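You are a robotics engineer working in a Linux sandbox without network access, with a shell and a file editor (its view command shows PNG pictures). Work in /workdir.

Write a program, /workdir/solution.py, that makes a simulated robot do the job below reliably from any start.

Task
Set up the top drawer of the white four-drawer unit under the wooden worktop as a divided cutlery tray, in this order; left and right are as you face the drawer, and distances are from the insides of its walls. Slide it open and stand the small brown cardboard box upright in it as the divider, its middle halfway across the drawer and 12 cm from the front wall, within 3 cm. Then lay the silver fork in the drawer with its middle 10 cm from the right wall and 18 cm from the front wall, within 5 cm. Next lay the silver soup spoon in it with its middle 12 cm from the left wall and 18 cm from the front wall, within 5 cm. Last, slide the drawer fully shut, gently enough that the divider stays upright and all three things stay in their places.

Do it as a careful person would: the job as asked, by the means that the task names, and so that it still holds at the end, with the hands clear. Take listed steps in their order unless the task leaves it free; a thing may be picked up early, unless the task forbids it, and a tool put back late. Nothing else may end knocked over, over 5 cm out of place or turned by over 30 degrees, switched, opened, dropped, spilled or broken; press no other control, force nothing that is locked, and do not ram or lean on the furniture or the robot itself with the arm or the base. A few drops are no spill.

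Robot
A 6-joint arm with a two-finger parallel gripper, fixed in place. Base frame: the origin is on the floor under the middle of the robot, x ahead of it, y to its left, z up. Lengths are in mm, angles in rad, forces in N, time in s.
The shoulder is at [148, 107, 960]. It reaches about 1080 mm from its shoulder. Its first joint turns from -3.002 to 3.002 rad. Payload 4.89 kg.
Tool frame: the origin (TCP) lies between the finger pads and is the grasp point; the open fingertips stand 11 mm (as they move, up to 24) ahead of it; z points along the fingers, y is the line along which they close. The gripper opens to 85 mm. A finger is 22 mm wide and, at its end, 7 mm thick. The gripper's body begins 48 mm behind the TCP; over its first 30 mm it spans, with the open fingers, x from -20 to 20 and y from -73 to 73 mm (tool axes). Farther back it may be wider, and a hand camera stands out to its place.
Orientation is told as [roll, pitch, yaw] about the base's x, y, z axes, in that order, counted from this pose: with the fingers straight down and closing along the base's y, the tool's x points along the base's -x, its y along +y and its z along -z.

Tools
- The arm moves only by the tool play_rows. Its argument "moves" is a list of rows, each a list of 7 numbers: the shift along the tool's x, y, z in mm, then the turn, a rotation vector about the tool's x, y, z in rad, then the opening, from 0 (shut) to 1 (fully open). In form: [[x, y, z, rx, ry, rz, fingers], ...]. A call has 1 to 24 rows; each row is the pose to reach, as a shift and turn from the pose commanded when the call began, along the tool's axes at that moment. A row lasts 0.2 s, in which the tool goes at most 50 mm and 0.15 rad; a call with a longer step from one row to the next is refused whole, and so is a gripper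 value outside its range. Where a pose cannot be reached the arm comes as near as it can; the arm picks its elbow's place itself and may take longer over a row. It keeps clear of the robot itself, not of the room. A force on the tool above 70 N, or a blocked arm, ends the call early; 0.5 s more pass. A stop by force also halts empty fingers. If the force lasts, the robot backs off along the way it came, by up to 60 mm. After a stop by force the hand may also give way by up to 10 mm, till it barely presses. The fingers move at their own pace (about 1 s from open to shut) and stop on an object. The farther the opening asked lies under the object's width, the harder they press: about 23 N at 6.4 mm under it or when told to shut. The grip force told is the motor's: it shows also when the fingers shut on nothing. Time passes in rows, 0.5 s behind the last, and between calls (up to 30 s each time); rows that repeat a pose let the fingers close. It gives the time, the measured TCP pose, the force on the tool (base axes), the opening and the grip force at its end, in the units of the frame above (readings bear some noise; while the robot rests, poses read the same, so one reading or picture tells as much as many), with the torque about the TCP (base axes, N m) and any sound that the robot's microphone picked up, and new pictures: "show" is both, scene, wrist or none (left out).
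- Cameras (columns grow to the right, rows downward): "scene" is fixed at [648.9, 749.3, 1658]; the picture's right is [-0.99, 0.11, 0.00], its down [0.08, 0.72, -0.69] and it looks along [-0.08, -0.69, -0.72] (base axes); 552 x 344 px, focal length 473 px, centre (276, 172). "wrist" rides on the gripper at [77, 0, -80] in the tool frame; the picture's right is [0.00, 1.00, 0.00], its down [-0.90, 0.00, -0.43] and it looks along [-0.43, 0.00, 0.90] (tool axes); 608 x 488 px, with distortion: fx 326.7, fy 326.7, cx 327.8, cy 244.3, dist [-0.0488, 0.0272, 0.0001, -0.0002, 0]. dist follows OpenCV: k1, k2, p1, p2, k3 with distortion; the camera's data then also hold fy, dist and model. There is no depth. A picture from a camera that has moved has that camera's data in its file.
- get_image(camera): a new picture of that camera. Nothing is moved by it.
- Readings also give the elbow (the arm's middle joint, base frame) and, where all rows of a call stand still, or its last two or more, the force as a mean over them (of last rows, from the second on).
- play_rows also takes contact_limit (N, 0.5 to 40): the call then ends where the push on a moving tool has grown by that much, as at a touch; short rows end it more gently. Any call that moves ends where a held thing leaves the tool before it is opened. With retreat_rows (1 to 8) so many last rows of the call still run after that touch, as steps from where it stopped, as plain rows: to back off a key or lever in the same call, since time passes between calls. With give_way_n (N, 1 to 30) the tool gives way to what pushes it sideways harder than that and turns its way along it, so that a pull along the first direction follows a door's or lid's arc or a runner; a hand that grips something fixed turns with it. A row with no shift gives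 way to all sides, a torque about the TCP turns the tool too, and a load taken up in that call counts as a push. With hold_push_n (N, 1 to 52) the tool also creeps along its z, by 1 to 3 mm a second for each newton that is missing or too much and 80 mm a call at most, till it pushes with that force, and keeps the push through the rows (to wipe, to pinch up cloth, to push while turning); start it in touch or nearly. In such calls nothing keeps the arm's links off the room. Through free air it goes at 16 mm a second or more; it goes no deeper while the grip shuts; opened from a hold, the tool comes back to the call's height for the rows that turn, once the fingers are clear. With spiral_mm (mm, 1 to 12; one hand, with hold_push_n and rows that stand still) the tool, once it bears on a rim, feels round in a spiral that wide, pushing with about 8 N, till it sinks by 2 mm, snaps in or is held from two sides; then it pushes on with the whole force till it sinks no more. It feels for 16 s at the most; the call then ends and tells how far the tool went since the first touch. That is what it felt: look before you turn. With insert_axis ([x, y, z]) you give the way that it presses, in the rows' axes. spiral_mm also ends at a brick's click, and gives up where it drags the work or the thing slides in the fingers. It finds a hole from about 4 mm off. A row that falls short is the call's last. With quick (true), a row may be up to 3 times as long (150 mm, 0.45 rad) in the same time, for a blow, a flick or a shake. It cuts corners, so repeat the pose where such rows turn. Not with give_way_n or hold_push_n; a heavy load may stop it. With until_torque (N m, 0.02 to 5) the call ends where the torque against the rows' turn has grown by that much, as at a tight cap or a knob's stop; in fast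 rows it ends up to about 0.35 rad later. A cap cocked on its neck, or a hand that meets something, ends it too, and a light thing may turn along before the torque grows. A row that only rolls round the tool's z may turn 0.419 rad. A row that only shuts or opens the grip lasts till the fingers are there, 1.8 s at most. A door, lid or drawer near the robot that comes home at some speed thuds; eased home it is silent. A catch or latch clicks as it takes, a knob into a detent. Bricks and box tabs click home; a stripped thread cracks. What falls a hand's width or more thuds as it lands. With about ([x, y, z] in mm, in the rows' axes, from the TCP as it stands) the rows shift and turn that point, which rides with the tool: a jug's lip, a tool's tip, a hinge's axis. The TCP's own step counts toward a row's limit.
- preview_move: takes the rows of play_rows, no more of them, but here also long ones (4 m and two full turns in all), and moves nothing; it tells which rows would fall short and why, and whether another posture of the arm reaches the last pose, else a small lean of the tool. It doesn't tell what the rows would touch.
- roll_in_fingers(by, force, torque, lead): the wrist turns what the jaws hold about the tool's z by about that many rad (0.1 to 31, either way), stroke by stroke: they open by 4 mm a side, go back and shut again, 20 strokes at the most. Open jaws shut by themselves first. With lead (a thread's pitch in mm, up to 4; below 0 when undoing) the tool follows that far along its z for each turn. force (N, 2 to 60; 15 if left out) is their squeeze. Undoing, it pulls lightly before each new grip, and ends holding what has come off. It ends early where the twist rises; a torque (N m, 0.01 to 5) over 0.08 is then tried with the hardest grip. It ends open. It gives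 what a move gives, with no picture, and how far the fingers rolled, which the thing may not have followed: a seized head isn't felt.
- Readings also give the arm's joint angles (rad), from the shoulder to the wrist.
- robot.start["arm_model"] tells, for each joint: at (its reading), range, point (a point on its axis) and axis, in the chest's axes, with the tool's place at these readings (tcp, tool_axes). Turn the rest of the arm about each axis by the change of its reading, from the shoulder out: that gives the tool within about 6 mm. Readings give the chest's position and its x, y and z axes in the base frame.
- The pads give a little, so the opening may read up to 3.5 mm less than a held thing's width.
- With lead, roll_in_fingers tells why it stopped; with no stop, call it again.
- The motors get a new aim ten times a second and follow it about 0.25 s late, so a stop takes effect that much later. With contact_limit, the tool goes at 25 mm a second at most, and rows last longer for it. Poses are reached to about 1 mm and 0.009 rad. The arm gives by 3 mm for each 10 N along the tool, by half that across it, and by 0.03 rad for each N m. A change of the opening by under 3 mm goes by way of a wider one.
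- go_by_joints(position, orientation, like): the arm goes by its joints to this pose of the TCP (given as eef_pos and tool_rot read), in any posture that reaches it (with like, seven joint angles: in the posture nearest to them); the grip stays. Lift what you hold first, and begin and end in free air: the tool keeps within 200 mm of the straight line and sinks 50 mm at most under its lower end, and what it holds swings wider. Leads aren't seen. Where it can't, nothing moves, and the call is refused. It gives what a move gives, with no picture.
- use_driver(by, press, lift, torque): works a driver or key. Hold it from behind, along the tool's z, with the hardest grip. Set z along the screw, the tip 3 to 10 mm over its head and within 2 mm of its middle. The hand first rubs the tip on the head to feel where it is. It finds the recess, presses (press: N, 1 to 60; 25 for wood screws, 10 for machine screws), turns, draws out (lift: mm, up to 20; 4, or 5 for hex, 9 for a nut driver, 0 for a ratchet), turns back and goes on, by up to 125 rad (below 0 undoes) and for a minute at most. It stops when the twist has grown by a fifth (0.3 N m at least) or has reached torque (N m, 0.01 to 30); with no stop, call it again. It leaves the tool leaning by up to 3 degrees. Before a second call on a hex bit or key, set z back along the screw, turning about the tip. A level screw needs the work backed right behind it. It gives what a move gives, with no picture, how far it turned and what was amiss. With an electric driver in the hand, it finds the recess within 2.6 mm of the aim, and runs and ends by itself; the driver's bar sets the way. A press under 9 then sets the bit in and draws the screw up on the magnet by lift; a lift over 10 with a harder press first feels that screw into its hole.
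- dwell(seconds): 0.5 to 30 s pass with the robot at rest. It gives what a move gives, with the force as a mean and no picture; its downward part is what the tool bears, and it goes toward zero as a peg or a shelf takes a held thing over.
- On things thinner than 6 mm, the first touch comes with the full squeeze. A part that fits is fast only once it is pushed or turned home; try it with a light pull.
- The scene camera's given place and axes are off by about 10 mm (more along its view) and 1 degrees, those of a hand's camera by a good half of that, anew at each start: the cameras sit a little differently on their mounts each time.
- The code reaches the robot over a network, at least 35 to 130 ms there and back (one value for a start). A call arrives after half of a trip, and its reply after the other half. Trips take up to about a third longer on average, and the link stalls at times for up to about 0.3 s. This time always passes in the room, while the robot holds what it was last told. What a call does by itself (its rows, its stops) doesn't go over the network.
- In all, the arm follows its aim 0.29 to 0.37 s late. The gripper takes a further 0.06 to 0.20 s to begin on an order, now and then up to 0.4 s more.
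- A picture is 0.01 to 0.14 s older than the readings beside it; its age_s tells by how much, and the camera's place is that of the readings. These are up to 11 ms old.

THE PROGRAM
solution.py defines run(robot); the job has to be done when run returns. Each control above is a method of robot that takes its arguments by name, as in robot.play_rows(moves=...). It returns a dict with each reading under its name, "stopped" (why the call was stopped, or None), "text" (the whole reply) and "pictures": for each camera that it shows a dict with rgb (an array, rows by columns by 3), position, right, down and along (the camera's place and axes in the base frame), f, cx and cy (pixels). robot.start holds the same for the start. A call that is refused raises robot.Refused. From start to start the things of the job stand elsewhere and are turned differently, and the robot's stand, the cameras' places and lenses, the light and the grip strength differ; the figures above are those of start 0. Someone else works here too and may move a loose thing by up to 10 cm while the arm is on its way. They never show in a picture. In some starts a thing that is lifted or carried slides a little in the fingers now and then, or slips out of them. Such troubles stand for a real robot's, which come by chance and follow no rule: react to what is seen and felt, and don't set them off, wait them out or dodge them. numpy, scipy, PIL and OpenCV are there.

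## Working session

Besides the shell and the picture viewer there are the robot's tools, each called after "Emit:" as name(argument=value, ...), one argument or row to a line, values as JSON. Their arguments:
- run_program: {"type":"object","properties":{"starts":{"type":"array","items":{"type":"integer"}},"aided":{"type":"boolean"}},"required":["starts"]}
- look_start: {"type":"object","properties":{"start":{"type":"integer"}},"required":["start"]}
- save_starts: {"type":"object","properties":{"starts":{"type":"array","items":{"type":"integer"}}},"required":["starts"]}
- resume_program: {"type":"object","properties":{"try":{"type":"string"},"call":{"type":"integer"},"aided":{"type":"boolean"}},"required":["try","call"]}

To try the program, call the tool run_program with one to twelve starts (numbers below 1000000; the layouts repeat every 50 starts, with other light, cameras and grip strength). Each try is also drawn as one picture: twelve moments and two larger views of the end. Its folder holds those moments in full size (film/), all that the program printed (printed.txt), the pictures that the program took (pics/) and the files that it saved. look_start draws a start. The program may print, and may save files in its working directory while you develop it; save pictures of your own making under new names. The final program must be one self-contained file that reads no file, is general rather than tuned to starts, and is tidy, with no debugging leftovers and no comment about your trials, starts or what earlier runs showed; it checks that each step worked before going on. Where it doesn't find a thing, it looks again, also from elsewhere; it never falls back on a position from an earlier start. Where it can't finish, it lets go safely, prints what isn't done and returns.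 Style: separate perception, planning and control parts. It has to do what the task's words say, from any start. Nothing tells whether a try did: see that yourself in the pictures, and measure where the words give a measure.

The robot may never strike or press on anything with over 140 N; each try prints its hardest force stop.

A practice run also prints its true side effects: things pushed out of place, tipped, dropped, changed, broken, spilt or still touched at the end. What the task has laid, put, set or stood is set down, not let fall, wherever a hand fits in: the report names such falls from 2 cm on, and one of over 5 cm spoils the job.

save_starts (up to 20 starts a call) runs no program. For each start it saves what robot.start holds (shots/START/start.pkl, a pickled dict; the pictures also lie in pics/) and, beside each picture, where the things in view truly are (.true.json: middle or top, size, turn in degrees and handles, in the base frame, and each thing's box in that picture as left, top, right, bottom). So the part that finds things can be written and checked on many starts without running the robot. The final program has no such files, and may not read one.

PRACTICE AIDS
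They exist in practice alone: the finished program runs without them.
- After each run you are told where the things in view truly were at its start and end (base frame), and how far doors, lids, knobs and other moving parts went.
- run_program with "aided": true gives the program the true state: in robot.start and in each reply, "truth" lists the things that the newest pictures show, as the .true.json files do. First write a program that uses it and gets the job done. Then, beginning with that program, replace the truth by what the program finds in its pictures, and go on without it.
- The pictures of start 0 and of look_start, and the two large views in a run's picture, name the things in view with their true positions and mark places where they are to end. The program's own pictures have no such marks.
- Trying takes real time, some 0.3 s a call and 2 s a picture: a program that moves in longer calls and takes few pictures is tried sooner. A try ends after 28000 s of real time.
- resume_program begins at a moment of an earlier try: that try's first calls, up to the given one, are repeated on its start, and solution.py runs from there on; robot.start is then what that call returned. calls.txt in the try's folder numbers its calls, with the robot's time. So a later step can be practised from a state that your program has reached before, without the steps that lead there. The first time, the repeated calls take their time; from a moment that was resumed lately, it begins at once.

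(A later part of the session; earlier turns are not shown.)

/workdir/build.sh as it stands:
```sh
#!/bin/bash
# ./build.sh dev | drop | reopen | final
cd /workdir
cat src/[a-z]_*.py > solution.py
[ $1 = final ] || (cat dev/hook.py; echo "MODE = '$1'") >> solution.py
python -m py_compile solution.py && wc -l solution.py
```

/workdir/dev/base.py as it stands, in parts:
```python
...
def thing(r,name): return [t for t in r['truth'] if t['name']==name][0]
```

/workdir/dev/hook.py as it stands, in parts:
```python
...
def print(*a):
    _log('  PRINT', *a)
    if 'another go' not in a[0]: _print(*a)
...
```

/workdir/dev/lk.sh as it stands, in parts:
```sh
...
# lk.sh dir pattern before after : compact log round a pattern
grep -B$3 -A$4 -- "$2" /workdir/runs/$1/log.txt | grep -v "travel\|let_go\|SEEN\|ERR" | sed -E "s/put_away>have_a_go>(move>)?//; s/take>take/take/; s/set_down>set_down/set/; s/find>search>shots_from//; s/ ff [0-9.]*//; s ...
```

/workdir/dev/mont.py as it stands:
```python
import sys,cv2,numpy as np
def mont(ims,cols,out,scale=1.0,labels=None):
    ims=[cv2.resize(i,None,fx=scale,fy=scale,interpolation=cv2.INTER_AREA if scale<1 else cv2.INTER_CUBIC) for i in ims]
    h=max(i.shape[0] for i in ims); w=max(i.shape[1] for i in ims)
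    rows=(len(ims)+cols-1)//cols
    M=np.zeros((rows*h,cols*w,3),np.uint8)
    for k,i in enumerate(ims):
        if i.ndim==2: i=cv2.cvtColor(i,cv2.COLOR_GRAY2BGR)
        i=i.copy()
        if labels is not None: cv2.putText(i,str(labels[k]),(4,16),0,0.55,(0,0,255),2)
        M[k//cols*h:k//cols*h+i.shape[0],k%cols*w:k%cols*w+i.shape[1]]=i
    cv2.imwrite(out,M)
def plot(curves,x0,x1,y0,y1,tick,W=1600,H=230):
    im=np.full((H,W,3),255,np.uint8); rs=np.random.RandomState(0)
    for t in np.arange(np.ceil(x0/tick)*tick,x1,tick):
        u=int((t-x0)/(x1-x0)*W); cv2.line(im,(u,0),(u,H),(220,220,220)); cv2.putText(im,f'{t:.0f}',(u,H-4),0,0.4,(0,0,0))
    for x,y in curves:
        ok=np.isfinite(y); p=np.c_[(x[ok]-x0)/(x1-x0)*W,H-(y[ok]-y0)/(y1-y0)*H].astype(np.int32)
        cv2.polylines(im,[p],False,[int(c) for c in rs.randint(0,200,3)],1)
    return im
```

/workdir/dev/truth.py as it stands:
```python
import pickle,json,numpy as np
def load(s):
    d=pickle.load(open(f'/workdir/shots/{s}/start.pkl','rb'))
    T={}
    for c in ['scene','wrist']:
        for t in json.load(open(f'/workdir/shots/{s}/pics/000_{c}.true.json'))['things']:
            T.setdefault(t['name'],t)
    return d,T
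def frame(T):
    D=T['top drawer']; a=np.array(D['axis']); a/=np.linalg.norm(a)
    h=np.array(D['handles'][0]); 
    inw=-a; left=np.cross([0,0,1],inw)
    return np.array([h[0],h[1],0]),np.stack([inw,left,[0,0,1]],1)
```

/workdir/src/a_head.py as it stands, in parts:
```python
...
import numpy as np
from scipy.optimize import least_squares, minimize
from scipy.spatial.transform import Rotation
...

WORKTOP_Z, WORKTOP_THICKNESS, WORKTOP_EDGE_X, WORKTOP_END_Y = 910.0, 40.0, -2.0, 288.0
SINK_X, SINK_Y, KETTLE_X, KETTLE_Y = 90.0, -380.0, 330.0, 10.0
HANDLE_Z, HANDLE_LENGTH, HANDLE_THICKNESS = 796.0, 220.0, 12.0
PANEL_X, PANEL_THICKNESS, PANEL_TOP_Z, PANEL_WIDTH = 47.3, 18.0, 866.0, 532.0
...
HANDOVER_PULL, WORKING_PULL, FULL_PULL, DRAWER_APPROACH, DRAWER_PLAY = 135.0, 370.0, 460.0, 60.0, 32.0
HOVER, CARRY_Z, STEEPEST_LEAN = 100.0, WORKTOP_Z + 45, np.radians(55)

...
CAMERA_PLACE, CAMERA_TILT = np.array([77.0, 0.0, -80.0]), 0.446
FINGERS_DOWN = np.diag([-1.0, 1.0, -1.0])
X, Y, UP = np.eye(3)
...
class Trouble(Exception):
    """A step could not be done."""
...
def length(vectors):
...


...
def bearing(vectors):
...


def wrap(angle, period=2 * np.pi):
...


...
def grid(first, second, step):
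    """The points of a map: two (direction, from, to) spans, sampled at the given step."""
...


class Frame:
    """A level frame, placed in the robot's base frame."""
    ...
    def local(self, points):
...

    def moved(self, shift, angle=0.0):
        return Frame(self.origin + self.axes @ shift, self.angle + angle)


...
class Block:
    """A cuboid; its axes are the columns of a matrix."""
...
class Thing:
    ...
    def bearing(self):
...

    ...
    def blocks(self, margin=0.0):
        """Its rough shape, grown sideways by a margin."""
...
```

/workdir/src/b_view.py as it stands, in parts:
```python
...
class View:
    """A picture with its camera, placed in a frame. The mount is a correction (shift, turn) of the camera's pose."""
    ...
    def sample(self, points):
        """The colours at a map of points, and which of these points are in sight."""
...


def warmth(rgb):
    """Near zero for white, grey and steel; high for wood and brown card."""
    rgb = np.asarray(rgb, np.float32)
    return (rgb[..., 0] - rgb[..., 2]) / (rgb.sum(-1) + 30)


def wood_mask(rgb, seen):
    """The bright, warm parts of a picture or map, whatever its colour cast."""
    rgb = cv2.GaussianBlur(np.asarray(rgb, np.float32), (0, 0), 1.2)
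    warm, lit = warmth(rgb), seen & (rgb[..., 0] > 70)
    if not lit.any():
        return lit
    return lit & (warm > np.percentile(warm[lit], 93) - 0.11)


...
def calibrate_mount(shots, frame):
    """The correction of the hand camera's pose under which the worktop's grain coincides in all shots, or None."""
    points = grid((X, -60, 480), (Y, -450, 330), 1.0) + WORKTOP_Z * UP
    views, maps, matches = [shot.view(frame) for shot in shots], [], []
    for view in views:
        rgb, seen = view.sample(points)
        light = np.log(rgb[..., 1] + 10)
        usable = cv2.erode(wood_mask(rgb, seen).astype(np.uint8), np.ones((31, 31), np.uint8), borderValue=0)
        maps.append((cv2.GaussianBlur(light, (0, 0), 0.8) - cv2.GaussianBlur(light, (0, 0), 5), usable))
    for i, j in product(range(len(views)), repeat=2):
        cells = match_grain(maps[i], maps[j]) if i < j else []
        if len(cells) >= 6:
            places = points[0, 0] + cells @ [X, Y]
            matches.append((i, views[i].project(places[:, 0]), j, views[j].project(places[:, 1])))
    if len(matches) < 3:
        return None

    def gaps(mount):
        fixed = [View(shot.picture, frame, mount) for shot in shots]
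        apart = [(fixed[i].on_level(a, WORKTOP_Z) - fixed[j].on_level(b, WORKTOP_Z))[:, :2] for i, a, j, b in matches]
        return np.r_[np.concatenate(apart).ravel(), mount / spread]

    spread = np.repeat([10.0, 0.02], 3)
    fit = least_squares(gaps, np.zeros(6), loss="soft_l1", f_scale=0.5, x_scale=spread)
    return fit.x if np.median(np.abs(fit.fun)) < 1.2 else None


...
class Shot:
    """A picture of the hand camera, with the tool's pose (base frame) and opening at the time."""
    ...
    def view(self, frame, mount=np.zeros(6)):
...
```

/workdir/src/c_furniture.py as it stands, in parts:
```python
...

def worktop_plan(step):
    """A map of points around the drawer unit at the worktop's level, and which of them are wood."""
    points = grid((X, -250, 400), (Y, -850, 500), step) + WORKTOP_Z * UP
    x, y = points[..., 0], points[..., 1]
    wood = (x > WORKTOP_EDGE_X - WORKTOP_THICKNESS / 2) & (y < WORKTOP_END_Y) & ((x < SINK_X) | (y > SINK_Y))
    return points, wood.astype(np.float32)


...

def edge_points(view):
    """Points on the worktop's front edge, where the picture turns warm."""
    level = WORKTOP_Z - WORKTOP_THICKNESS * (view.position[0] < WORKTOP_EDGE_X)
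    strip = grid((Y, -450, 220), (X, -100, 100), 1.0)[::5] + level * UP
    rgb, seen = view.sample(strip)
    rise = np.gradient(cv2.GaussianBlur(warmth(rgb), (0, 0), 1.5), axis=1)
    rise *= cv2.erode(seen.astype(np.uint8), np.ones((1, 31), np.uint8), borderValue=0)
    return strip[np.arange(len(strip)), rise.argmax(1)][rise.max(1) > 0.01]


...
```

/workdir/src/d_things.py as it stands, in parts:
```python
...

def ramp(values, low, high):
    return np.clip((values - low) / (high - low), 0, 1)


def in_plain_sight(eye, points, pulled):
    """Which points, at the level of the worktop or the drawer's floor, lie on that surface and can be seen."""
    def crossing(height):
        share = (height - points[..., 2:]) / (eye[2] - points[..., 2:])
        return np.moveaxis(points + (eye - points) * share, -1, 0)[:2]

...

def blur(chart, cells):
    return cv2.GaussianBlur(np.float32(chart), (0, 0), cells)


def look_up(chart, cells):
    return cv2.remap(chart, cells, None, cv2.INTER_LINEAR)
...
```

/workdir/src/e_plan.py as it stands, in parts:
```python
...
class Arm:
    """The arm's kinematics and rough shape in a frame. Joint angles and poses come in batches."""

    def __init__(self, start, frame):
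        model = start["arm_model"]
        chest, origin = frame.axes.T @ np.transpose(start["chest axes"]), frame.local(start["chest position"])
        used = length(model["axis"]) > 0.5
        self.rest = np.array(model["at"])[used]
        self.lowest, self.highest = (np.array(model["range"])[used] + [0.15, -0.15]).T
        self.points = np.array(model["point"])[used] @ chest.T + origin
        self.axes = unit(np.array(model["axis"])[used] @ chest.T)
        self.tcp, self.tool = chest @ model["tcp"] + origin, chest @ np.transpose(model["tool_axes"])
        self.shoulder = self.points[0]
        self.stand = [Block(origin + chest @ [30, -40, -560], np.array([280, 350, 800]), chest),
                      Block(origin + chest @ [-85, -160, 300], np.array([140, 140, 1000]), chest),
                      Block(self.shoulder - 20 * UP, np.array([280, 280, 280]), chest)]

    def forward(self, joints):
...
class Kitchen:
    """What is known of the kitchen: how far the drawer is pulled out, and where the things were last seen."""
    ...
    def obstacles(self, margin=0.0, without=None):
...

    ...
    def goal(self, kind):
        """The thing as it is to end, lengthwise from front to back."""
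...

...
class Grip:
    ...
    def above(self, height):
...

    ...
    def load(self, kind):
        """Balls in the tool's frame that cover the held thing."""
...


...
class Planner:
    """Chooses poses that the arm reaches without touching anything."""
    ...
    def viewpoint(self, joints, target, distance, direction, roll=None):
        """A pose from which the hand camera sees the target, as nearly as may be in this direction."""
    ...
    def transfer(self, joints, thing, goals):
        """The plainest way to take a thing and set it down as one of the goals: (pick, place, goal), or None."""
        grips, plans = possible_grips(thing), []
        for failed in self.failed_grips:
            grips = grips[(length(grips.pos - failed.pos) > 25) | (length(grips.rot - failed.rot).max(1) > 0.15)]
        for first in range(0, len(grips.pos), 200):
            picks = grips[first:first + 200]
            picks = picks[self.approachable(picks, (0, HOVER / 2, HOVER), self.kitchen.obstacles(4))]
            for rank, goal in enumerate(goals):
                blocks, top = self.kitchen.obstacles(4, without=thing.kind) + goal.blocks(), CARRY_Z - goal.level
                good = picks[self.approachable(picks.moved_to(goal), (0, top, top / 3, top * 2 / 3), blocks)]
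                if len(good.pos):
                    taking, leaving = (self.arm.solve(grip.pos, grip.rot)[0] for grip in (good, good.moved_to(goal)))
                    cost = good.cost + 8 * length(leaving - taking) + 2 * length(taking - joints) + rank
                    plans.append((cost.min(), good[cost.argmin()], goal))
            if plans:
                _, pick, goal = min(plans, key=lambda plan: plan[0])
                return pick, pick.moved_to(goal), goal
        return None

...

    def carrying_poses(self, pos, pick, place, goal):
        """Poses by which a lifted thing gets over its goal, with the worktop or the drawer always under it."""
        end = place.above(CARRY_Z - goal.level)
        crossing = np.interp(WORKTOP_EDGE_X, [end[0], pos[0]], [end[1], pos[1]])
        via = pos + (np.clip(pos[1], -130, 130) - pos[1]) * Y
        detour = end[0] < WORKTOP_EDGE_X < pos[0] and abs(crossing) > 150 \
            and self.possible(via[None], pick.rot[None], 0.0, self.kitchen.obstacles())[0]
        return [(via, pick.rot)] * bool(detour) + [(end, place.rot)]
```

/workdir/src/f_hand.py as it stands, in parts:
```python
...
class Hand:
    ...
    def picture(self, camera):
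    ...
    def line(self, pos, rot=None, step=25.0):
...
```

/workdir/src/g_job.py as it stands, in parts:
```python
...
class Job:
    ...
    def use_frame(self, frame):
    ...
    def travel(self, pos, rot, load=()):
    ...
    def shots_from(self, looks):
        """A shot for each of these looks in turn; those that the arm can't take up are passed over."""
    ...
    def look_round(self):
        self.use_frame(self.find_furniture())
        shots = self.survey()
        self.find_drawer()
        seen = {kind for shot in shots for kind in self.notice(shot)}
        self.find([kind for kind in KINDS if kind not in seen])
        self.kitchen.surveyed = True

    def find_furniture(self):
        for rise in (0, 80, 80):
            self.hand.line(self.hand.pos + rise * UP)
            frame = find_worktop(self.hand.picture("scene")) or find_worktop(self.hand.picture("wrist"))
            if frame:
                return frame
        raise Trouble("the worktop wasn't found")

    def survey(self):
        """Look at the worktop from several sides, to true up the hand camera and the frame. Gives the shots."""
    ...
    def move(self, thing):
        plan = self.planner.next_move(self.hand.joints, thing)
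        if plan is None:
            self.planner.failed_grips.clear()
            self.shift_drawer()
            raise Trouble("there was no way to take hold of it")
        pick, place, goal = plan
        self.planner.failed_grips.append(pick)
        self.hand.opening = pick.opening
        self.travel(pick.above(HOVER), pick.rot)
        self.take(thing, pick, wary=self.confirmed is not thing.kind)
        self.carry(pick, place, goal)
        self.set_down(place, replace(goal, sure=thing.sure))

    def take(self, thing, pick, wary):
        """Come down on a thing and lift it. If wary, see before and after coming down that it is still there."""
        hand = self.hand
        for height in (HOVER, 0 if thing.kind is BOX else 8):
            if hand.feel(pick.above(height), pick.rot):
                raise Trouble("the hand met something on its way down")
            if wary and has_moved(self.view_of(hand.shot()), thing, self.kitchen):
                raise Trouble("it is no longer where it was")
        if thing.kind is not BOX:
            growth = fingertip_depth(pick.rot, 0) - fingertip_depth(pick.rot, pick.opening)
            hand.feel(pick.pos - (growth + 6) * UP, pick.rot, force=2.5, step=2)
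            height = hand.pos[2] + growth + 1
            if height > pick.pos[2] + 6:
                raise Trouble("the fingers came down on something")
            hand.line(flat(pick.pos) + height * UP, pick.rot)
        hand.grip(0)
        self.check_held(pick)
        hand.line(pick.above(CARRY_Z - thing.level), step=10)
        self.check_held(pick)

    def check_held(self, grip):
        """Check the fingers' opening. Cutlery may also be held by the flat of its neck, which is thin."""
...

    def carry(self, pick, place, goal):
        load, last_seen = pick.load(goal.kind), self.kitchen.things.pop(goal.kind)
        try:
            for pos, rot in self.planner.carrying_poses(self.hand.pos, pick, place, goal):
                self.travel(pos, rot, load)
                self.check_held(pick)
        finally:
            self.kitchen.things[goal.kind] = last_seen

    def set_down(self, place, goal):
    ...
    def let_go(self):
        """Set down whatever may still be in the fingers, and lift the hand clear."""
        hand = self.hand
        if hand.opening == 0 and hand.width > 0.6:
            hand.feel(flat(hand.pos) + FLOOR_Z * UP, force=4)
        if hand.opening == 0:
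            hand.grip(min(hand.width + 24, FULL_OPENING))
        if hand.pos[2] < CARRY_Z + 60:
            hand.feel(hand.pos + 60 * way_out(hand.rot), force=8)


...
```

View /workdir/view/a.png

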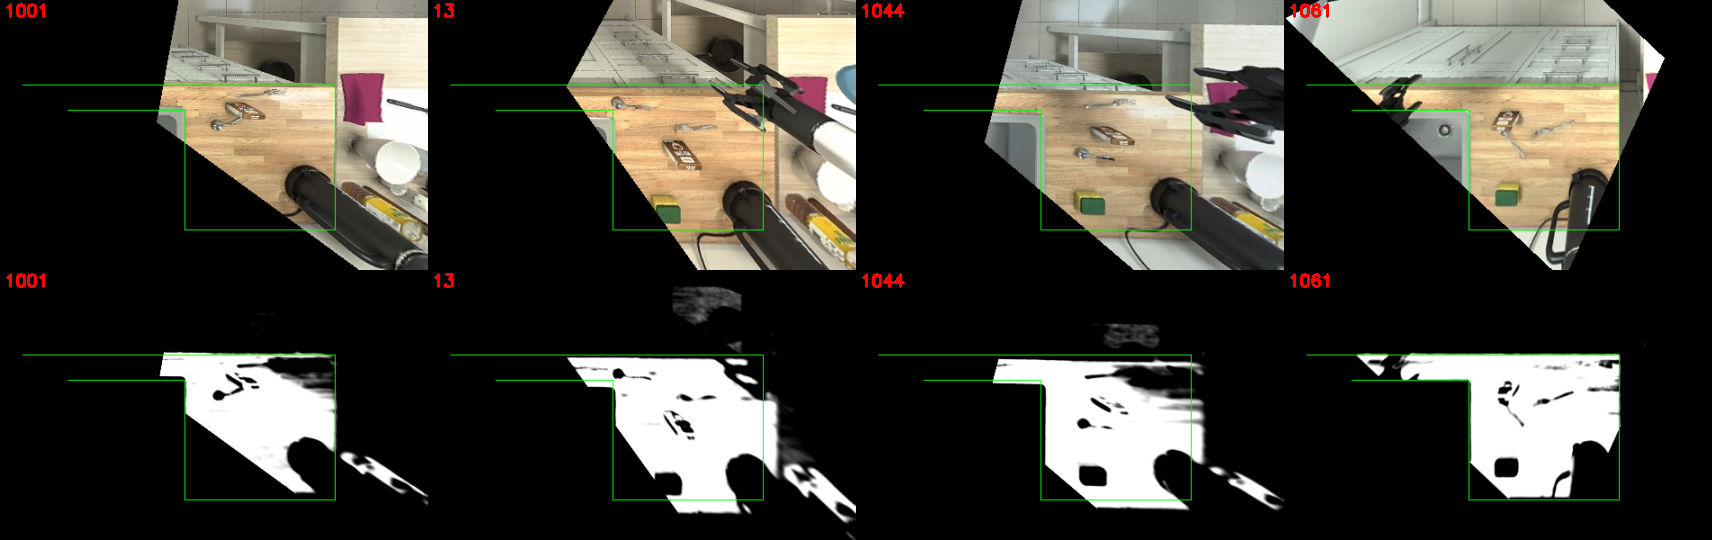

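```bash
cd /workdir; python - <<'E'
def sub(path,a,b):
    s=open(path).read(); assert s.count(a)==1,(path,a,s.count(a)); open(path,'w').write(s.replace(a,b))
s=open('src/c_furniture.py').read()
a=s.index('def worktop_plan(step):'); b=s.index('def edge_points(view):')
s=s[:a]+'''def wood_outline(view, points):
    """How steeply, at each of a map of points, a view turns to the worktop's orange, whatever its colour cast."""
    rgb, seen = view.sample(points)
    grey = np.percentile(np.diff(np.log(view.rgb + 20.0)), 75, axis=(0, 1))
    wood = ramp((grey - np.diff(np.log(rgb + 20))).min(-1), 0.03, 0.14)
    return np.dstack(np.gradient(blur(wood, 0.7))) * cv2.erode(np.float32(seen), None)[..., None]


def planned_outline(points):
    """The same for the worktop's plan, at points in the kitchen frame."""
    x, y = points[..., 0], points[..., 1]
    inside = np.min([x - WORKTOP_EDGE_X + WORKTOP_THICKNESS / 2, WORKTOP_DEPTH - x, WORKTOP_END_Y - y,
                     np.maximum(SINK_X - x, np.abs(y - SINK_Y + SINK_WIDTH / 2) - SINK_WIDTH / 2)], axis=0)
    return np.float32(np.dstack(np.gradient(ramp(inside, -35, 35))) * (y > SINK_Y - SINK_WIDTH - 100)[..., None])


def find_worktop(views):
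    """A rough kitchen frame from views in the base frame, or None.

    It is the one in which they best agree with the worktop's outline, of those with the robot in front of it.
    """
    step, span, reach, best = 20.0, 1200, 1400, (8.0, None)
    room, plan, origins = (grid((X, -size, size), (Y, -size, size), step) for size in (reach + span, span, reach))
    seen = sum(wood_outline(view, room + WORKTOP_Z * UP) for view in views)
    for angle in np.radians(np.arange(0, 360, 2)):
        turned = Frame(angle=angle)
        scores = cv2.matchTemplate(seen, planned_outline(turned.local(plan)), cv2.TM_CCORR)[:-1, :-1]
        scores *= turned.local(origins)[..., 0] > WORKING_PULL
        cell = np.unravel_index(scores.argmax(), scores.shape)
        if scores[cell] > best[0]:
            best = scores[cell], Frame(origins[cell], angle)
    return best[1]


'''+s[b:]
open('src/c_furniture.py','w').write(s)
sub('src/a_head.py','''WORKTOP_Z, WORKTOP_THICKNESS, WORKTOP_EDGE_X, WORKTOP_END_Y = 910.0, 40.0, -2.0, 288.0
SINK_X, SINK_Y, KETTLE_X, KETTLE_Y = 90.0, -380.0, 330.0, 10.0
''','''WORKTOP_Z, WORKTOP_THICKNESS, WORKTOP_EDGE_X, WORKTOP_END_Y, WORKTOP_DEPTH = 910.0, 40.0, -2.0, 288.0, 620.0
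SINK_X, SINK_Y, SINK_WIDTH, KETTLE_X, KETTLE_Y = 90.0, -380.0, 520.0, 330.0, 10.0
''')
sub('src/a_head.py','from scipy.optimize import least_squares, minimize','from scipy.optimize import least_squares')
sub('src/a_head.py','''    def moved(self, shift, angle=0.0):
''','''    def agrees_with(self, other):
        return length(self.origin - other.origin) < 120 and abs(wrap(self.angle - other.angle)) < 0.15

    def moved(self, shift, angle=0.0):
''')
# ramp and blur are now needed by the furniture part too
sub('src/d_things.py','''def ramp(values, low, high):
    return np.clip((values - low) / (high - low), 0, 1)


''','')
sub('src/d_things.py','''def blur(chart, cells):
    return cv2.GaussianBlur(np.float32(chart), (0, 0), cells)


''','')
sub('src/b_view.py','''def warmth(rgb):''','''def ramp(values, low, high):
    return np.clip((values - low) / (high - low), 0, 1)


def blur(chart, cells):
    return cv2.GaussianBlur(np.float32(chart), (0, 0), cells)


def warmth(rgb):''')
sub('src/b_view.py','rgb = cv2.GaussianBlur(np.asarray(rgb, np.float32), (0, 0), 1.2)','rgb = blur(rgb, 1.2)')
sub('src/b_view.py','maps.append((cv2.GaussianBlur(light, (0, 0), 0.8) - cv2.GaussianBlur(light, (0, 0), 5), usable))','maps.append((blur(light, 0.8) - blur(light, 5), usable))')
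sub('src/c_furniture.py','np.gradient(cv2.GaussianBlur(warmth(rgb), (0, 0), 1.5), axis=1)','np.gradient(blur(warmth(rgb), 1.5), axis=1)')
sub('src/g_job.py','''        self.use_frame(self.find_furniture())
        shots = self.survey()
''','''        self.find_furniture()
        shots = self.survey()
''')
sub('src/g_job.py','''        for rise in (0, 80, 80):
            self.hand.line(self.hand.pos + rise * UP)
            frame = find_worktop(self.hand.picture("scene")) or find_worktop(self.hand.picture("wrist"))
            if frame:
                return frame
        raise Trouble("the worktop wasn't found")
''','''        """Find the worktop from afar, and have the hand camera confirm it from high above before coming closer."""
        base, views = Frame(), []
        for side in (0.3 * X, 0.6 * X + 0.4 * Y, 0.6 * X - 0.4 * Y, 0 * X):
            self.hand.line(self.hand.pos + np.clip(OVERVIEW_Z - self.hand.pos[2], 0, 100) * UP)
            views += [View(self.hand.picture("scene"), base), self.hand.shot().view(base)]
            guess = find_worktop(views)
            if guess:
                self.use_frame(guess)
                for shot in self.shots_from([([100, -50, WORKTOP_Z], 700, side - UP)]):
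                    frame = find_worktop([shot.view(base)])
                    if frame and frame.agrees_with(guess):
                        return self.use_frame(frame)
        raise Trouble("the worktop wasn't found")
''')
sub('src/a_head.py','HOVER, CARRY_Z, STEEPEST_LEAN = 100.0, WORKTOP_Z + 45, np.radians(55)','HOVER, CARRY_Z, OVERVIEW_Z, STEEPEST_LEAN = 100.0, WORKTOP_Z + 45, WORKTOP_Z + 350, np.radians(55)')
E
cd dev; cat > w8.py <<'E'
from lib import *
from multiprocessing import Pool
cv2.setNumThreads(1)
def one(s):
    d,T=truth.load(s); o,R=truth.frame(T); t=Frame(o,bearing(R[:,0])); t0=time.time()
    V=[View(d['pictures']['scene'],Frame()),Shot(d['pictures']['wrist'],np.array(d['eef_pos']),Rotation.from_euler('xyz',d['tool_rot']).as_matrix()@FINGERS_DOWN,85).view(Frame())]
    f=find_worktop(V); t1=time.time()-t0
    if f is None: return s,9999,0,0,0,0,0,0
    arm=Arm(d,t); pl=Planner(arm,Kitchen()); j=np.array(d['joint angles'])[length(d['arm_model']['axis'])>.5]
    pos,rot=pl.viewpoint(j,np.array([100,-50,WORKTOP_Z]),700,.3*X-UP); cam=pos+rot@CAMERA_PLACE
    return s,*t.local(f.origin)[:2],np.degrees(wrap(f.angle-t.angle)),t1,pos[2],cam[0],cam[2]
if __name__=='__main__':
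    S=sorted(map(int,os.listdir('/workdir/shots')))
    A=np.array(Pool(2).map(one,S)); np.set_printoptions(suppress=True,linewidth=150)
    print(np.percentile(A[:,1:],[0,5,50,95,100],axis=0).round(1)); print(A[np.argsort(-length(A[:,1:3]))[:4]].round(1))
E
time python w8.py
```

```text
[[ -62.   -81.    -7.     0.8 1434.1 -195.8 1544.4]
 [ -44.2  -47.5   -2.     0.9 1434.1 -195.8 1544.4]
 [  -3.5   -1.     0.     1.  1482.6  -57.5 1592.1]
 [  33.2   45.9    2.6    1.2 1485.4  -57.5 1592.1]
 [  53.    79.2    4.     1.3 1485.4  -36.4 1592.1]]
[[  13.    46.7   79.2   -7.     1.2 1482.6  -57.5 1592.1]
 [1071.   -32.    79.     2.     0.9 1482.6  -57.5 1592.1]
 [1072.     8.   -81.     2.     0.9 1441.5 -195.8 1544.4]
 [  21.     8.   -81.     0.     0.9 1482.6  -57.5 1592.1]]
real	1m36.327s
user	3m8.494s
sys	0m1.174s
```

```bash
cd /workdir; cd dev; python - <<'E'
from lib import *
A=[]
for s in sorted(map(int,os.listdir('/workdir/shots'))):
    d,T=truth.load(s); o,R=truth.frame(T); t=Frame(o,bearing(R[:,0])); c=np.array(d['pictures']['scene']['position'])
    A.append([*t.local(c),length(c-[148,107,960]),*t.local(d['eef_pos'])])
print(np.percentile(A,[0,5,25,50,75,95,100],axis=0).round())
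E
```

```text
[[-1145. -1204.  1468.   795.  -652.  -614.  1108.]
 [ -921.  -974.  1505.   885.  -541.  -486.  1111.]
 [ -721.  -653.  1600.  1005.  -385.  -337.  1131.]
 [ -578.   427.  1726.  1093.  -282.  -145.  1161.]
 [ -441.   581.  1822.  1231.  -212.    32.  1190.]
 [ -338.   786.  2057.  1492.   -98.   204.  1214.]
 [ -282.  1013.  2264.  1950.    48.   392.  1217.]]
```

```bash
cd /workdir; python - <<'E'
def sub(path,a,b):
    s=open(path).read(); assert s.count(a)==1,(path,a,s.count(a)); open(path,'w').write(s.replace(a,b))
sub('src/e_plan.py','''                      Block(self.shoulder - 20 * UP, np.array([280, 280, 280]), chest)]
''','''                      Block(self.shoulder - 20 * UP, np.full(3, 280), chest),
                      Block(frame.local(start["pictures"]["scene"]["position"]), np.full(3, 120))]
''')
sub('src/e_plan.py','''"""The arm's kinematics and rough shape in a frame. Joint angles and poses come in batches."""''','''"""The arm's kinematics and rough shape in a frame, with its stand and the scene camera. Poses come in batches."""''')
sub('src/g_job.py','WORKTOP_Z], 700, side - UP)','WORKTOP_Z], 650, side - UP)')
E
./build.sh dev; awk 'length>120{print FILENAME": "FNR": "length}' src/*.py
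```

```text
1588 solution.py
```

Emit:
run_program(
  starts=[103,111,1001,13,1044,1008,1081,1072],
  aided=true,
)

```text
start 103: the program ran to its end; ended at 240 s after 87 calls; force stops 0; side effects: none; picture: runs/024_start103/film.png
truly, at the start (base frame, mm): top drawer middle [946.0, -393.0, 778.0], slid to 0.0 (shut 0.0, open 475.0); stock cube box middle [764.0, -471.0, 946.0], turned -135.0 degrees; fork middle [902.0, -355.0, 921.0], turned -126.0 degrees; soup spoon middle [780.0, -655.0, 919.0], turned 105.0 degrees
truly, at the end (base frame, mm): top drawer middle [946.0, -393.0, 778.0], slid to 0.0 (shut 0.0, open 475.0)
truly, parts that move: top drawer slides from 0 (shut) to 475 (open) mm: 0 at the start, 0 to 369.9 on the way, 0 at the end; kettle switch turns from 0 (shut) to 14 (open) degrees: 0 at the start, 0 to 0 on the way, 0 at the end; kettle lid turns from 0 (shut) to 82 (open) degrees: -0 at the start, -0 to -0 on the way, -0 at the end; second drawer slides from 0 (shut) to 475 (open) mm: 0 at the start, 0 to 0 on the way, 0 at the end; third drawer slides from 0 (shut) to 475 (open) mm: 0 at the start, 0 to 0 on the way, 0 at the end; tap spout turns from 0 (shut) to 60 (open) degrees: 0 at the start, 0 to 0 on the way, 0 at the end
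The cutlery tray is set up and the drawer is shut.

start 111: the program ran to its end; ended at 464 s after 181 calls; force stops 0; side effects: none; picture: runs/024_start111/film.png
truly, at the start (base frame, mm): top drawer middle [391.0, -947.0, 778.0], slid to 0.0 (shut 0.0, open 475.0); stock cube box middle [191.0, -805.0, 946.0], turned 180.0 degrees; fork middle [386.0, -869.0, 921.0], turned -163.0 degrees; soup spoon middle [203.0, -925.0, 919.0], turned 122.0 degrees
truly, at the end (base frame, mm): top drawer middle [391.0, -947.0, 778.0], slid to 0.0 (shut 0.0, open 475.0)
truly, parts that move: top drawer slides from 0 (shut) to 475 (open) mm: 0 at the start, 0 to 370.2 on the way, 0 at the end; kettle switch turns from 0 (shut) to 14 (open) degrees: 0 at the start, 0 to 0 on the way, 0 at the end; kettle lid turns from 0 (shut) to 82 (open) degrees: -0 at the start, -0 to -0 on the way, -0 at the end; second drawer slides from 0 (shut) to 475 (open) mm: 0 at the start, 0 to 0 on the way, 0 at the end; third drawer slides from 0 (shut) to 475 (open) mm: 0 at the start, 0 to 0 on the way, 0 at the end
The cutlery tray is set up and the drawer is shut.

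start 1001: the program ran to its end; ended at 248 s after 96 calls; force stops 0; side effects: none; picture: runs/024_start1001/film.png
truly, at the start (base frame, mm): top drawer middle [946.0, -393.0, 778.0], slid to 0.0 (shut 0.0, open 475.0); stock cube box middle [713.0, -390.0, 946.0], turned -135.0 degrees; fork middle [752.0, -279.0, 921.0], turned 53.0 degrees; soup spoon middle [750.0, -455.0, 919.0], turned -124.0 degrees
truly, at the end (base frame, mm): top drawer middle [946.0, -393.0, 778.0], slid to -0.0 (shut 0.0, open 475.0)
truly, parts that move: top drawer slides from 0 (shut) to 475 (open) mm: 0 at the start, 0 to 371.6 on the way, -0 at the end; kettle switch turns from 0 (shut) to 14 (open) degrees: 0 at the start, 0 to 0 on the way, 0 at the end; kettle lid turns from 0 (shut) to 82 (open) degrees: -0 at the start, -0 to -0 on the way, -0 at the end; second drawer slides from 0 (shut) to 475 (open) mm: 0 at the start, 0 to 0 on the way, 0 at the end; third drawer slides from 0 (shut) to 475 (open) mm: 0 at the start, 0 to 0 on the way, 0 at the end
The cutlery tray is set up and the drawer is shut.

start 13: the program ran to its end; ended at 289 s after 112 calls; force stops 0; side effects: none; picture: runs/024_start13/film.png
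truly, at the start (base frame, mm): top drawer middle [805.0, -676.0, 778.0], slid to 0.0 (shut 0.0, open 475.0); stock cube box middle [669.0, -740.0, 946.0], turned -135.0 degrees; fork middle [684.0, -626.0, 921.0], turned -135.0 degrees; soup spoon middle [431.0, -747.0, 919.0], turned -148.0 degrees
truly, at the end (base frame, mm): top drawer middle [805.0, -676.0, 778.0], slid to 0.0 (shut 0.0, open 475.0)
truly, parts that move: top drawer slides from 0 (shut) to 475 (open) mm: 0 at the start, 0 to 368.6 on the way, 0 at the end; kettle switch turns from 0 (shut) to 14 (open) degrees: 0 at the start, 0 to 0 on the way, 0 at the end; kettle lid turns from 0 (shut) to 82 (open) degrees: -0 at the start, -0 to -0 on the way, -0 at the end; second drawer slides from 0 (shut) to 475 (open) mm: 0 at the start, 0 to 0 on the way, 0 at the end; third drawer slides from 0 (shut) to 475 (open) mm: 0 at the start, 0 to 0 on the way, 0 at the end
The cutlery tray is set up and the drawer is shut.

start 1044: the program ran to its end; ended at 224 s after 85 calls; force stops 0; side effects: none; picture: runs/024_start1044/film.png
truly, at the start (base frame, mm): top drawer middle [875.0, -464.0, 778.0], slid to 0.0 (shut 0.0, open 475.0); stock cube box middle [703.0, -498.0, 946.0], turned -135.0 degrees; fork middle [645.0, -402.0, 921.0], turned 56.0 degrees; soup spoon middle [764.0, -593.0, 919.0], turned -148.0 degrees
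truly, at the end (base frame, mm): top drawer middle [875.0, -464.0, 778.0], slid to 0.0 (shut 0.0, open 475.0)
truly, parts that move: top drawer slides from 0 (shut) to 475 (open) mm: 0 at the start, 0 to 369.6 on the way, 0 at the end; kettle switch turns from 0 (shut) to 14 (open) degrees: 0 at the start, 0 to 0 on the way, 0 at the end; kettle lid turns from 0 (shut) to 82 (open) degrees: -0 at the start, -0 to -0 on the way, -0 at the end; second drawer slides from 0 (shut) to 475 (open) mm: 0 at the start, 0 to 0 on the way, 0 at the end; third drawer slides from 0 (shut) to 475 (open) mm: 0 at the start, 0 to 0 on the way, 0 at the end
The cutlery tray is set up and the drawer is shut.

start 1008: the program ran to its end; ended at 277 s after 107 calls; force stops 0; side effects: none; picture: runs/024_start1008/film.png
truly, at the start (base frame, mm): top drawer middle [1017.0, -605.0, 778.0], slid to 0.0 (shut 0.0, open 475.0); stock cube box middle [861.0, -550.0, 946.0], turned -135.0 degrees; fork middle [935.0, -541.0, 921.0], turned -132.0 degrees; soup spoon middle [680.0, -701.0, 919.0], turned 140.0 degrees
truly, at the end (base frame, mm): top drawer middle [1017.0, -605.0, 778.0], slid to 0.0 (shut 0.0, open 475.0)
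truly, parts that move: top drawer slides from 0 (shut) to 475 (open) mm: 0 at the start, 0 to 371.8 on the way, 0 at the end; kettle switch turns from 0 (shut) to 14 (open) degrees: 0 at the start, 0 to 0 on the way, 0 at the end; kettle lid turns from 0 (shut) to 82 (open) degrees: -0 at the start, -0 to -0 on the way, -0 at the end; second drawer slides from 0 (shut) to 475 (open) mm: 0 at the start, 0 to 0 on the way, 0 at the end; third drawer slides from 0 (shut) to 475 (open) mm: 0 at the start, 0 to 0 on the way, 0 at the end
The cutlery tray is set up and the drawer is shut.

start 1081: the program ran to its end; ended at 336 s after 131 calls; force stops 0; side effects: none; picture: runs/024_start1081/film.png
truly, at the start (base frame, mm): top drawer middle [847.0, 691.0, 778.0], slid to 0.0 (shut 0.0, open 475.0); stock cube box middle [675.0, 558.0, 946.0], turned -90.0 degrees; fork middle [806.0, 682.0, 921.0], turned -72.0 degrees; soup spoon middle [932.0, 404.0, 919.0], turned 63.0 degrees
truly, at the end (base frame, mm): top drawer middle [847.0, 691.0, 778.0], slid to 0.0 (shut 0.0, open 475.0)
truly, parts that move: top drawer slides from 0 (shut) to 475 (open) mm: 0 at the start, 0 to 370.6 on the way, 0 at the end; kettle switch turns from 0 (shut) to 14 (open) degrees: 0 at the start, 0 to 0 on the way, 0 at the end; kettle lid turns from 0 (shut) to 82 (open) degrees: -0 at the start, -0 to -0 on the way, -0 at the end; second drawer slides from 0 (shut) to 475 (open) mm: 0 at the start, 0 to 0 on the way, 0 at the end; third drawer slides from 0 (shut) to 475 (open) mm: 0 at the start, 0 to 0 on the way, 0 at the end
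The cutlery tray is set up and the drawer is shut.

start 1072: the program ran to its end; ended at 231 s after 90 calls; force stops 0; side effects: none; picture: runs/024_start1072/film.png
truly, at the start (base frame, mm): top drawer middle [897.0, 541.0, 778.0], slid to 0.0 (shut 0.0, open 475.0); stock cube box middle [753.0, 389.0, 946.0], turned -90.0 degrees; fork middle [824.0, 535.0, 921.0], turned -42.0 degrees; soup spoon middle [1012.0, 293.0, 919.0], turned -42.0 degrees
truly, at the end (base frame, mm): top drawer middle [897.0, 541.0, 778.0], slid to 0.0 (shut 0.0, open 475.0)
truly, parts that move: top drawer slides from 0 (shut) to 475 (open) mm: 0 at the start, 0 to 369.4 on the way, 0 at the end; kettle switch turns from 0 (shut) to 14 (open) degrees: 0 at the start, 0 to 0 on the way, 0 at the end; kettle lid turns from 0 (shut) to 82 (open) degrees: -0 at the start, -0 to -0 on the way, -0 at the end; second drawer slides from 0 (shut) to 475 (open) mm: 0 at the start, 0 to 0 on the way, 0 at the end; third drawer slides from 0 (shut) to 475 (open) mm: 0 at the start, 0 to 0 on the way, 0 at the end
The cutlery tray is set up and the drawer is shut.
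```

```bash
cd /workdir; python dev/sum.py 024; for d in runs/024_start*; do grep FRAME $d/log.txt | head -2 | cut -d' ' -f3-6 | tr '\n' ' '; echo; done; python - <<'E'
import sys,glob,cv2; sys.path.insert(0,'/workdir/dev')
from mont import mont
D=sorted(glob.glob('/workdir/runs/024_start*'))
mont([cv2.imread(sorted(glob.glob(d+'/pics/*wrist.png'))[2]) for d in D],4,'/workdir/view/a.png',0.6,[d[-9:] for d in D])
E
```

```text
024_13 [1.3,0.4,0.0]0.01 sh23 cpu39 b20r20 f10s24 ! f10 s0 | b(0,-0,795,t0) f(-1,0,770,t0) s(0,0,769,t4) | e5 s@6:10mm,0d,t0/0
024_103 [0.8,-1.0,0.0]0.12 sh19 cpu33 b0 f30s12 s30 | b(2,-0,795,t0) f(0,0,770,t0) s(1,-1,769,t0) | e7
024_111 [0.9,-1.0,0.0]0.02 sh41 cpu78 b0 f30s24 ! f0 ! f0 ! f10 ! f0s12 s20 ! s20 ! s10 | b(0,-1,795,t0) f(-3,0,770,t0) s(-1,3,769,t0) | e5
024_1001 [-1.2,-0.9,0.0]0.13 sh23 cpu38 b0 f0 ! f0 s0 | b(-2,-0,795,t0) f(1,0,770,t0) s(-0,-1,769,t4) | e5
024_1008 [1.1,-1.5,0.0]0.06 sh24 cpu45 b30r30 f49s36 f30 s20 | b(1,0,795,t0) f(-1,0,770,t0) s(-4,-1,769,t0) | e6
024_1044 [-0.7,-0.8,0.0]-0.03 sh19 cpu32 b0 f0 s30s12 | b(-4,-1,795,t0) f(1,0,770,t0) s(2,-1,769,t17) | e3
024_1072 [0.4,-0.7,0.0]0.02 sh21 cpu36 b0 f30s24 s30s24 | b(0,-0,795,t0) f(1,-1,770,t0) s(0,-2,769,t17) | e5 s@5:10mm,0d,t0/0
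024_1081 [0.9,-1.0,0.0]0.06 sh29 cpu51 b0 ! b0 f30s48 s30 ! s20 ! s30 | b(1,-1,795,t0) f(-1,0,770,t0) s(-2,1,769,t4) | e5
[-23.3, 4.9, 0.0] 1.0 [4.9, 4.9, 0.0] -1.0 
[2.8, 19.8, 0.0] -1.0 [2.8, -8.5, 0.0] 1.0 
[-9.2, -9.2, 0.0] -1.0 [4.9, 4.9, 0.0] -1.0 
[33.2, 48.8, 0.0] -3.0 [-9.2, 6.4, 0.0] -1.0 
[-12.0, -61.0, 0.0] 2.0 [8.0, 19.0, 0.0] -2.0 
[18.0, -11.0, 0.0] 0.0 [18.0, 9.0, 0.0] 0.0 
[18.0, -11.0, 0.0] -2.0 [18.0, 9.0, 0.0] 0.0 
[4.2, 65.1, 0.0] -1.0 [4.2, 8.5, 0.0] 1.0 
```

View /workdir/view/a.png

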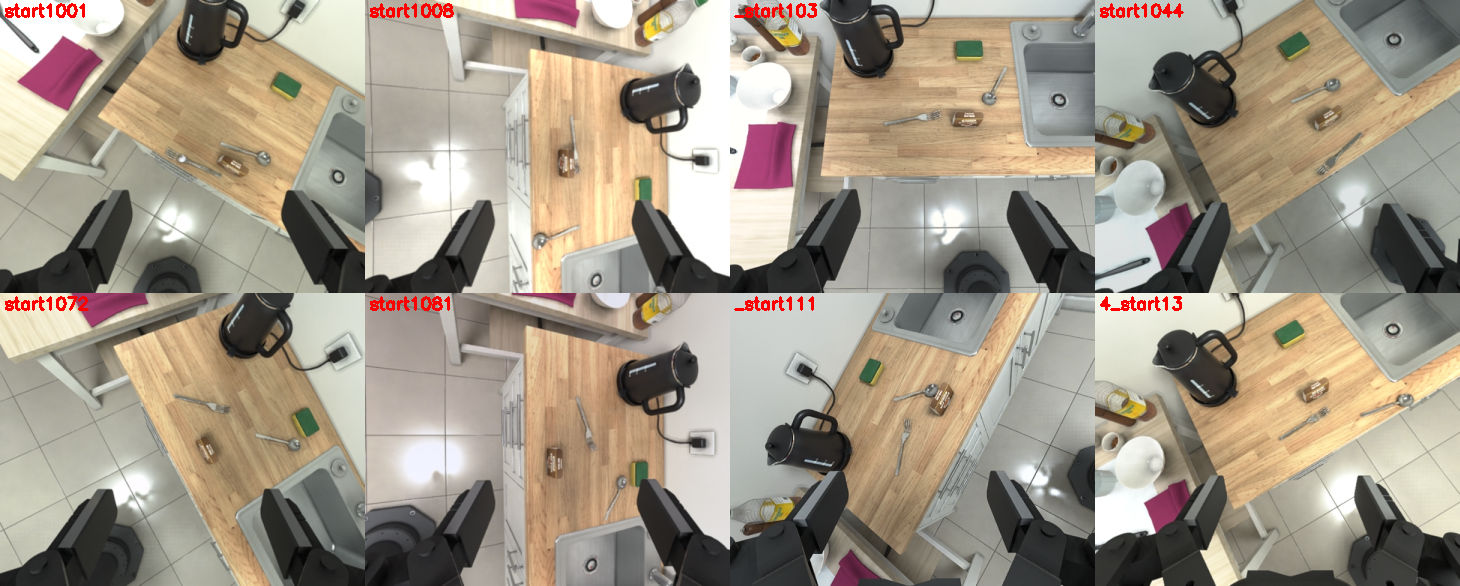

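```bash
cd /workdir; grep -v "SEEN\|ERR\|face>travel\|let_go\|FRAME\|look_round\|drawer" runs/024_start111/log.txt | sed -E "s/put_away>have_a_go>(move>)?//; s/take>take/take/; s/set_down>set_down/set/; s/find>search>shots_from/F/; s/[][(),']//g; s/stopped in row/STOP/; s/: the force on the tool.*/ F/; s/: the held thing.*/ LEFT/; s/\.[0-9]( |$)/\1/g; s/ F -?[0-9]+ -?[0-9]+ -?[0-9]+ / /; s/stock [-0-9]+ [-0-9]+ [0-9]+ [-0-9]+ [0-9]+//; s/ pos / /" | grep -v "shot.*take\|take 1 3\|take 19 3" | awk 'NR>12' | cut -c1-100 | head -90
```

```text
42 shot 11 wrist F  fork 166 -4 921 -73 0 soup  222 -187 919 -148 0
43 120 travel 14  163 -35 1035 w 56 ff 0  
  PLAN fork lean30 roll0 skew24 w57 pick 166 -8 936 wary True
46 126 take 20 3 164 -10 944 w 56 ff 0  
48 129 take 10 2 165 -9 932 w 56 ff 0 STOP 9 F
49 130 take 1  165 -8 937 w 56 ff 0  
50 132 take 1  165 -8 937 w 7 ff 25  
51 133 take 5  165 -19 980 w 7 ff 26  
52 137 carry>travel 16  -126 -123 981 w 2 ff 1  heard: thud
  PLACE -127 -123 786 goal -123 -123 771 180 22
53 138 set 24 3 -126 -123 977 w 0 ff 20 STOP 3 LEFT
  PRINT The fork needs another go: it isnt properly in the fingers.
57 shot 14 wrist F  fork -117 -124 770 178 0 soup  222 -187 919 -148 0
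58 153 travel 7  -115 -122 883 w 42 ff 0  
  PLAN fork lean0 roll0 skew0 w43 pick -116 -123 784 wary True
63 161 take 8 2 -116 -123 781 w 42 ff 0 STOP 8 F
64 162 take 1  -116 -123 784 w 42 ff 0  
65 164 take 1  -116 -123 784 w 7 ff 25  
66 169 take 20  -116 -123 978 w 7 ff 25  
67 170 carry>travel 1  -123 -122 979 w 7 ff 26  
  PLACE -123 -123 784 goal -123 -123 771 180 22
68 173 set 24 3 -123 -123 913 w 0 ff 20 STOP 16 LEFT
  PRINT The fork needs another go: it isnt properly in the fingers.
72 shot 17 wrist F  fork -82 -124 770 178 0 soup  222 -187 919 -148 0
74 shot 18 wrist F  fork -82 -124 770 178 0 soup  222 -187 919 -148 0
75 193 travel 7  -84 -122 882 w 43 ff 0  
  PLAN fork lean0 roll0 skew0 w43 pick -83 -123 784 wary True
  PRINT The fork needs another go: it is no longer where it was.
82 shot 21 wrist F  fork -82 -124 770 178 0 soup  222 -187 919 -148 0
84 shot 22 wrist F  fork -82 -124 770 178 0 soup  222 -187 919 -148 0
85 215 travel 11  -94 -122 885 w 43 ff 0  
  PLAN fork lean10 roll0 skew0 w43 pick -85 -123 785 wary False
88 223 take 8 2 -85 -123 783 w 43 ff 0 STOP 7 F
89 224 take 1  -85 -123 786 w 43 ff 0  
90 226 take 1  -85 -123 786 w 7 ff 25  
91 228 take 20  -91 -122 857 w 0 ff 14 STOP 9 LEFT
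  PRINT The fork needs another go: a move was cut short STOP 9 LEFT
95 shot 23 wrist F  fork -80 -124 770 178 0 soup  222 -187 919 -148 0
97 shot 24 wrist F  fork -80 -124 770 178 0 soup  222 -187 919 -148 0
98 250 travel 17  -78 -122 883 w 48 ff 0  
  PLAN fork lean0 roll0 skew12 w49 pick -77 -122 784 wary False
101 258 take 10 2 -77 -121 780 w 48 ff 0 STOP 10 F
102 259 take 1  -77 -122 785 w 48 ff 0  
103 260 take 1  -77 -122 785 w 7 ff 25  
104 265 take 20  -77 -122 978 w 7 ff 26  
105 267 carry>travel 3  -123 -123 979 w 7 ff 25  
  PLACE -123 -123 784 goal -123 -123 771 180 22
106 272 set 24 3 -123 -122 862 w 7 ff 25  
107 276 set 14 3 -124 -123 794 w 7 ff 25  
108 278 set 12 2 -123 -122 785 w 7 ff 25 STOP 7 F
109 279 set 1  -123 -122 785 w 33 ff 0  
110 281 set 7  -123 -122 884 w 33 ff 0  
112 shot 25 wrist F  fork -125 -123 770 180 0 soup  222 -187 919 -148 0
113 290 travel 13  205 -199 1037 w 43 ff 0  
  PLAN spoon lean20 roll0 skew0 w43 pick 220 -189 936 wary True
118 298 take 8 2 219 -189 934 w 43 ff 0 STOP 7 F
119 299 take 1  220 -188 937 w 43 ff 0  
120 301 take 1  220 -188 937 w 8 ff 25  
121 302 take 5  213 -193 981 w 0 ff 16  
  PRINT The spoon needs another go: it isnt properly in the fingers.
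125 shot 28 wrist F  fork -125 -123 770 180 0 soup  223 -186 919 -148 4
127 shot 29 wrist F  fork -125 -123 770 180 0 soup  223 -186 919 -148 4
128 326 travel 24  33 -34 1011 w 43 ff 0  
129 332 travel 24  207 -196 1036 w 43 ff 0  
  PLAN spoon lean20 roll0 skew0 w43 pick 222 -187 936 wary False
132 340 take 9 2 221 -186 934 w 43 ff 0 STOP 8 F
133 341 take 1  223 -187 937 w 43 ff 0  
134 342 take 1  223 -187 937 w 8 ff 25  
135 344 take 5  218 -192 981 w 8 ff 26  
136 347 carry>travel 24  77 -16 991 w 0 ff 20 STOP 14 LEFT
  PRINT The spoon needs another go: a move was cut short STOP 14 LEFT
141 shot 30 wrist F  fork -125 -123 770 180 0 soup  134 -75 919 -108 17
143 shot 31 wrist F  fork -125 -123 770 180 0 soup  134 -75 919 -108 17
145 shot 32 wrist F  fork -125 -123 770 180 0 soup  134 -75 919 -108 17
147 shot 33 wrist F  fork -125 -123 770 180 0 soup  134 -75 919 -108 17
149 shot 34 wrist F  fork -125 -123 770 180 0 soup  134 -75 919 -108 17
151 shot 35 wrist F  fork -125 -123 770 180 0 soup  134 -75 919 -108 17
152 391 travel 12  130 -84 1032 w 42 ff 0  
  PLAN spoon lean10 roll0 skew0 w43 pick 133 -76 935 wary True
157 399 take 9 2 133 -76 933 w 42 ff 0 STOP 8 F
158 400 take 1  133 -76 936 w 42 ff 0  
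159 402 take 1  133 -76 936 w 7 ff 26  
160 404 take 5  133 -79 980 w 7 ff 25  
161 408 carry>travel 18  -123 102 980 w 7 ff 25  
  PLACE -123 103 785 goal -123 103 769 0 18
162 414 set 24 3 -122 102 861 w 7 ff 25  
163 417 set 13 3 -122 101 794 w 7 ff 25  
164 419 set 11 2 -122 102 786 w 7 ff 25 STOP 7 F
165 420 set 1  -122 102 786 w 32 ff 0  
166 422 set 7  -122 104 885 w 32 ff 0  
```

```bash
cd /workdir; grep -n "CARRY_Z" src/*.py dev/*.py | cut -c1-150; python - <<'E'
def sub(path,a,b):
    s=open(path).read(); assert s.count(a)==1,(path,a,s.count(a)); open(path,'w').write(s.replace(a,b))
sub('src/a_head.py','HOVER, CARRY_Z, OVERVIEW_Z, STEEPEST_LEAN = 100.0, WORKTOP_Z + 45, WORKTOP_Z + 350, np.radians(55)','HOVER, LIFT, OVERVIEW_Z, STEEPEST_LEAN = 100.0, 45.0, WORKTOP_Z + 350, np.radians(55)')
sub('src/e_plan.py','''                blocks, top = self.kitchen.obstacles(4, without=thing.kind) + goal.blocks(), CARRY_Z - goal.level
''','''                blocks = self.kitchen.obstacles(4, without=thing.kind) + goal.blocks()
                top = WORKTOP_Z + LIFT - goal.level
''')
sub('src/e_plan.py','''    def carrying_poses(self, pos, pick, place, goal):
        """Poses by which a lifted thing gets over its goal, with the worktop or the drawer always under it."""
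        end = place.above(CARRY_Z - goal.level)
        crossing''','''    def carrying_poses(self, pos, pick, place, height):
        """Poses by which a lifted thing gets to a height over its place, with the worktop or the drawer under it."""
        end = place.above(height)
        crossing''')
sub('src/g_job.py','''        self.carry(pick, place, goal)
''','''        self.carry(thing, pick, place, goal)
''')
sub('src/g_job.py','''"""Come down on a thing and lift it. If wary''','''"""Come down on a thing and grip it. If wary''')
sub('src/g_job.py','''        self.check_held(pick)
        hand.line(pick.above(CARRY_Z - thing.level), step=10)
        self.check_held(pick)
''','''        self.check_held(pick)
''')
sub('src/g_job.py','''    def carry(self, pick, place, goal):
        load, last_seen = pick.load(goal.kind), self.kitchen.things.pop(goal.kind)
        try:
            for pos, rot in self.planner.carrying_poses(self.hand.pos, pick, place, goal):
                self.travel(pos, rot, load)
                self.check_held(pick)
        finally:
            self.kitchen.things[goal.kind] = last_seen
''','''    def carry(self, thing, pick, place, goal):
        """Lift the held thing a little over the higher of its two places, and bring it above its goal."""
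        level = max(thing.level, goal.level) + LIFT
        self.hand.line(pick.above(level - thing.level), step=10)
        self.check_held(pick)
        del self.kitchen.things[thing.kind]
        try:
            for pos, rot in self.planner.carrying_poses(self.hand.pos, pick, place, level - goal.level):
                self.travel(pos, rot, pick.load(thing.kind))
                self.check_held(pick)
        finally:
            self.kitchen.things[thing.kind] = thing
''')
sub('src/g_job.py','if hand.pos[2] < CARRY_Z + 60:','if hand.pos[2] < WORKTOP_Z + HOVER:')
E
grep -n CARRY_Z src/*.py; ./build.sh dev; awk 'length>120{print FILENAME": "FNR": "length}' src/*.py
```

```text
src/a_head.py:27:HOVER, CARRY_Z, OVERVIEW_Z, STEEPEST_LEAN = 100.0, WORKTOP_Z + 45, WORKTOP_Z + 350, np.radians(55)
src/e_plan.py:306:                blocks, top = self.kitchen.obstacles(4, without=thing.kind) + goal.blocks(), CARRY_Z - goal.level
src/e_plan.py:355:        end = place.above(CARRY_Z - goal.level)
src/g_job.py:266:        hand.line(pick.above(CARRY_Z - thing.level), step=10)
src/g_job.py:303:        if hand.pos[2] < CARRY_Z + 60:
dev/p3.py:13:        blocks, top = K.obstacles(4, without=BOX) + goal.blocks(), CARRY_Z - goal.level
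1591 solution.py
```

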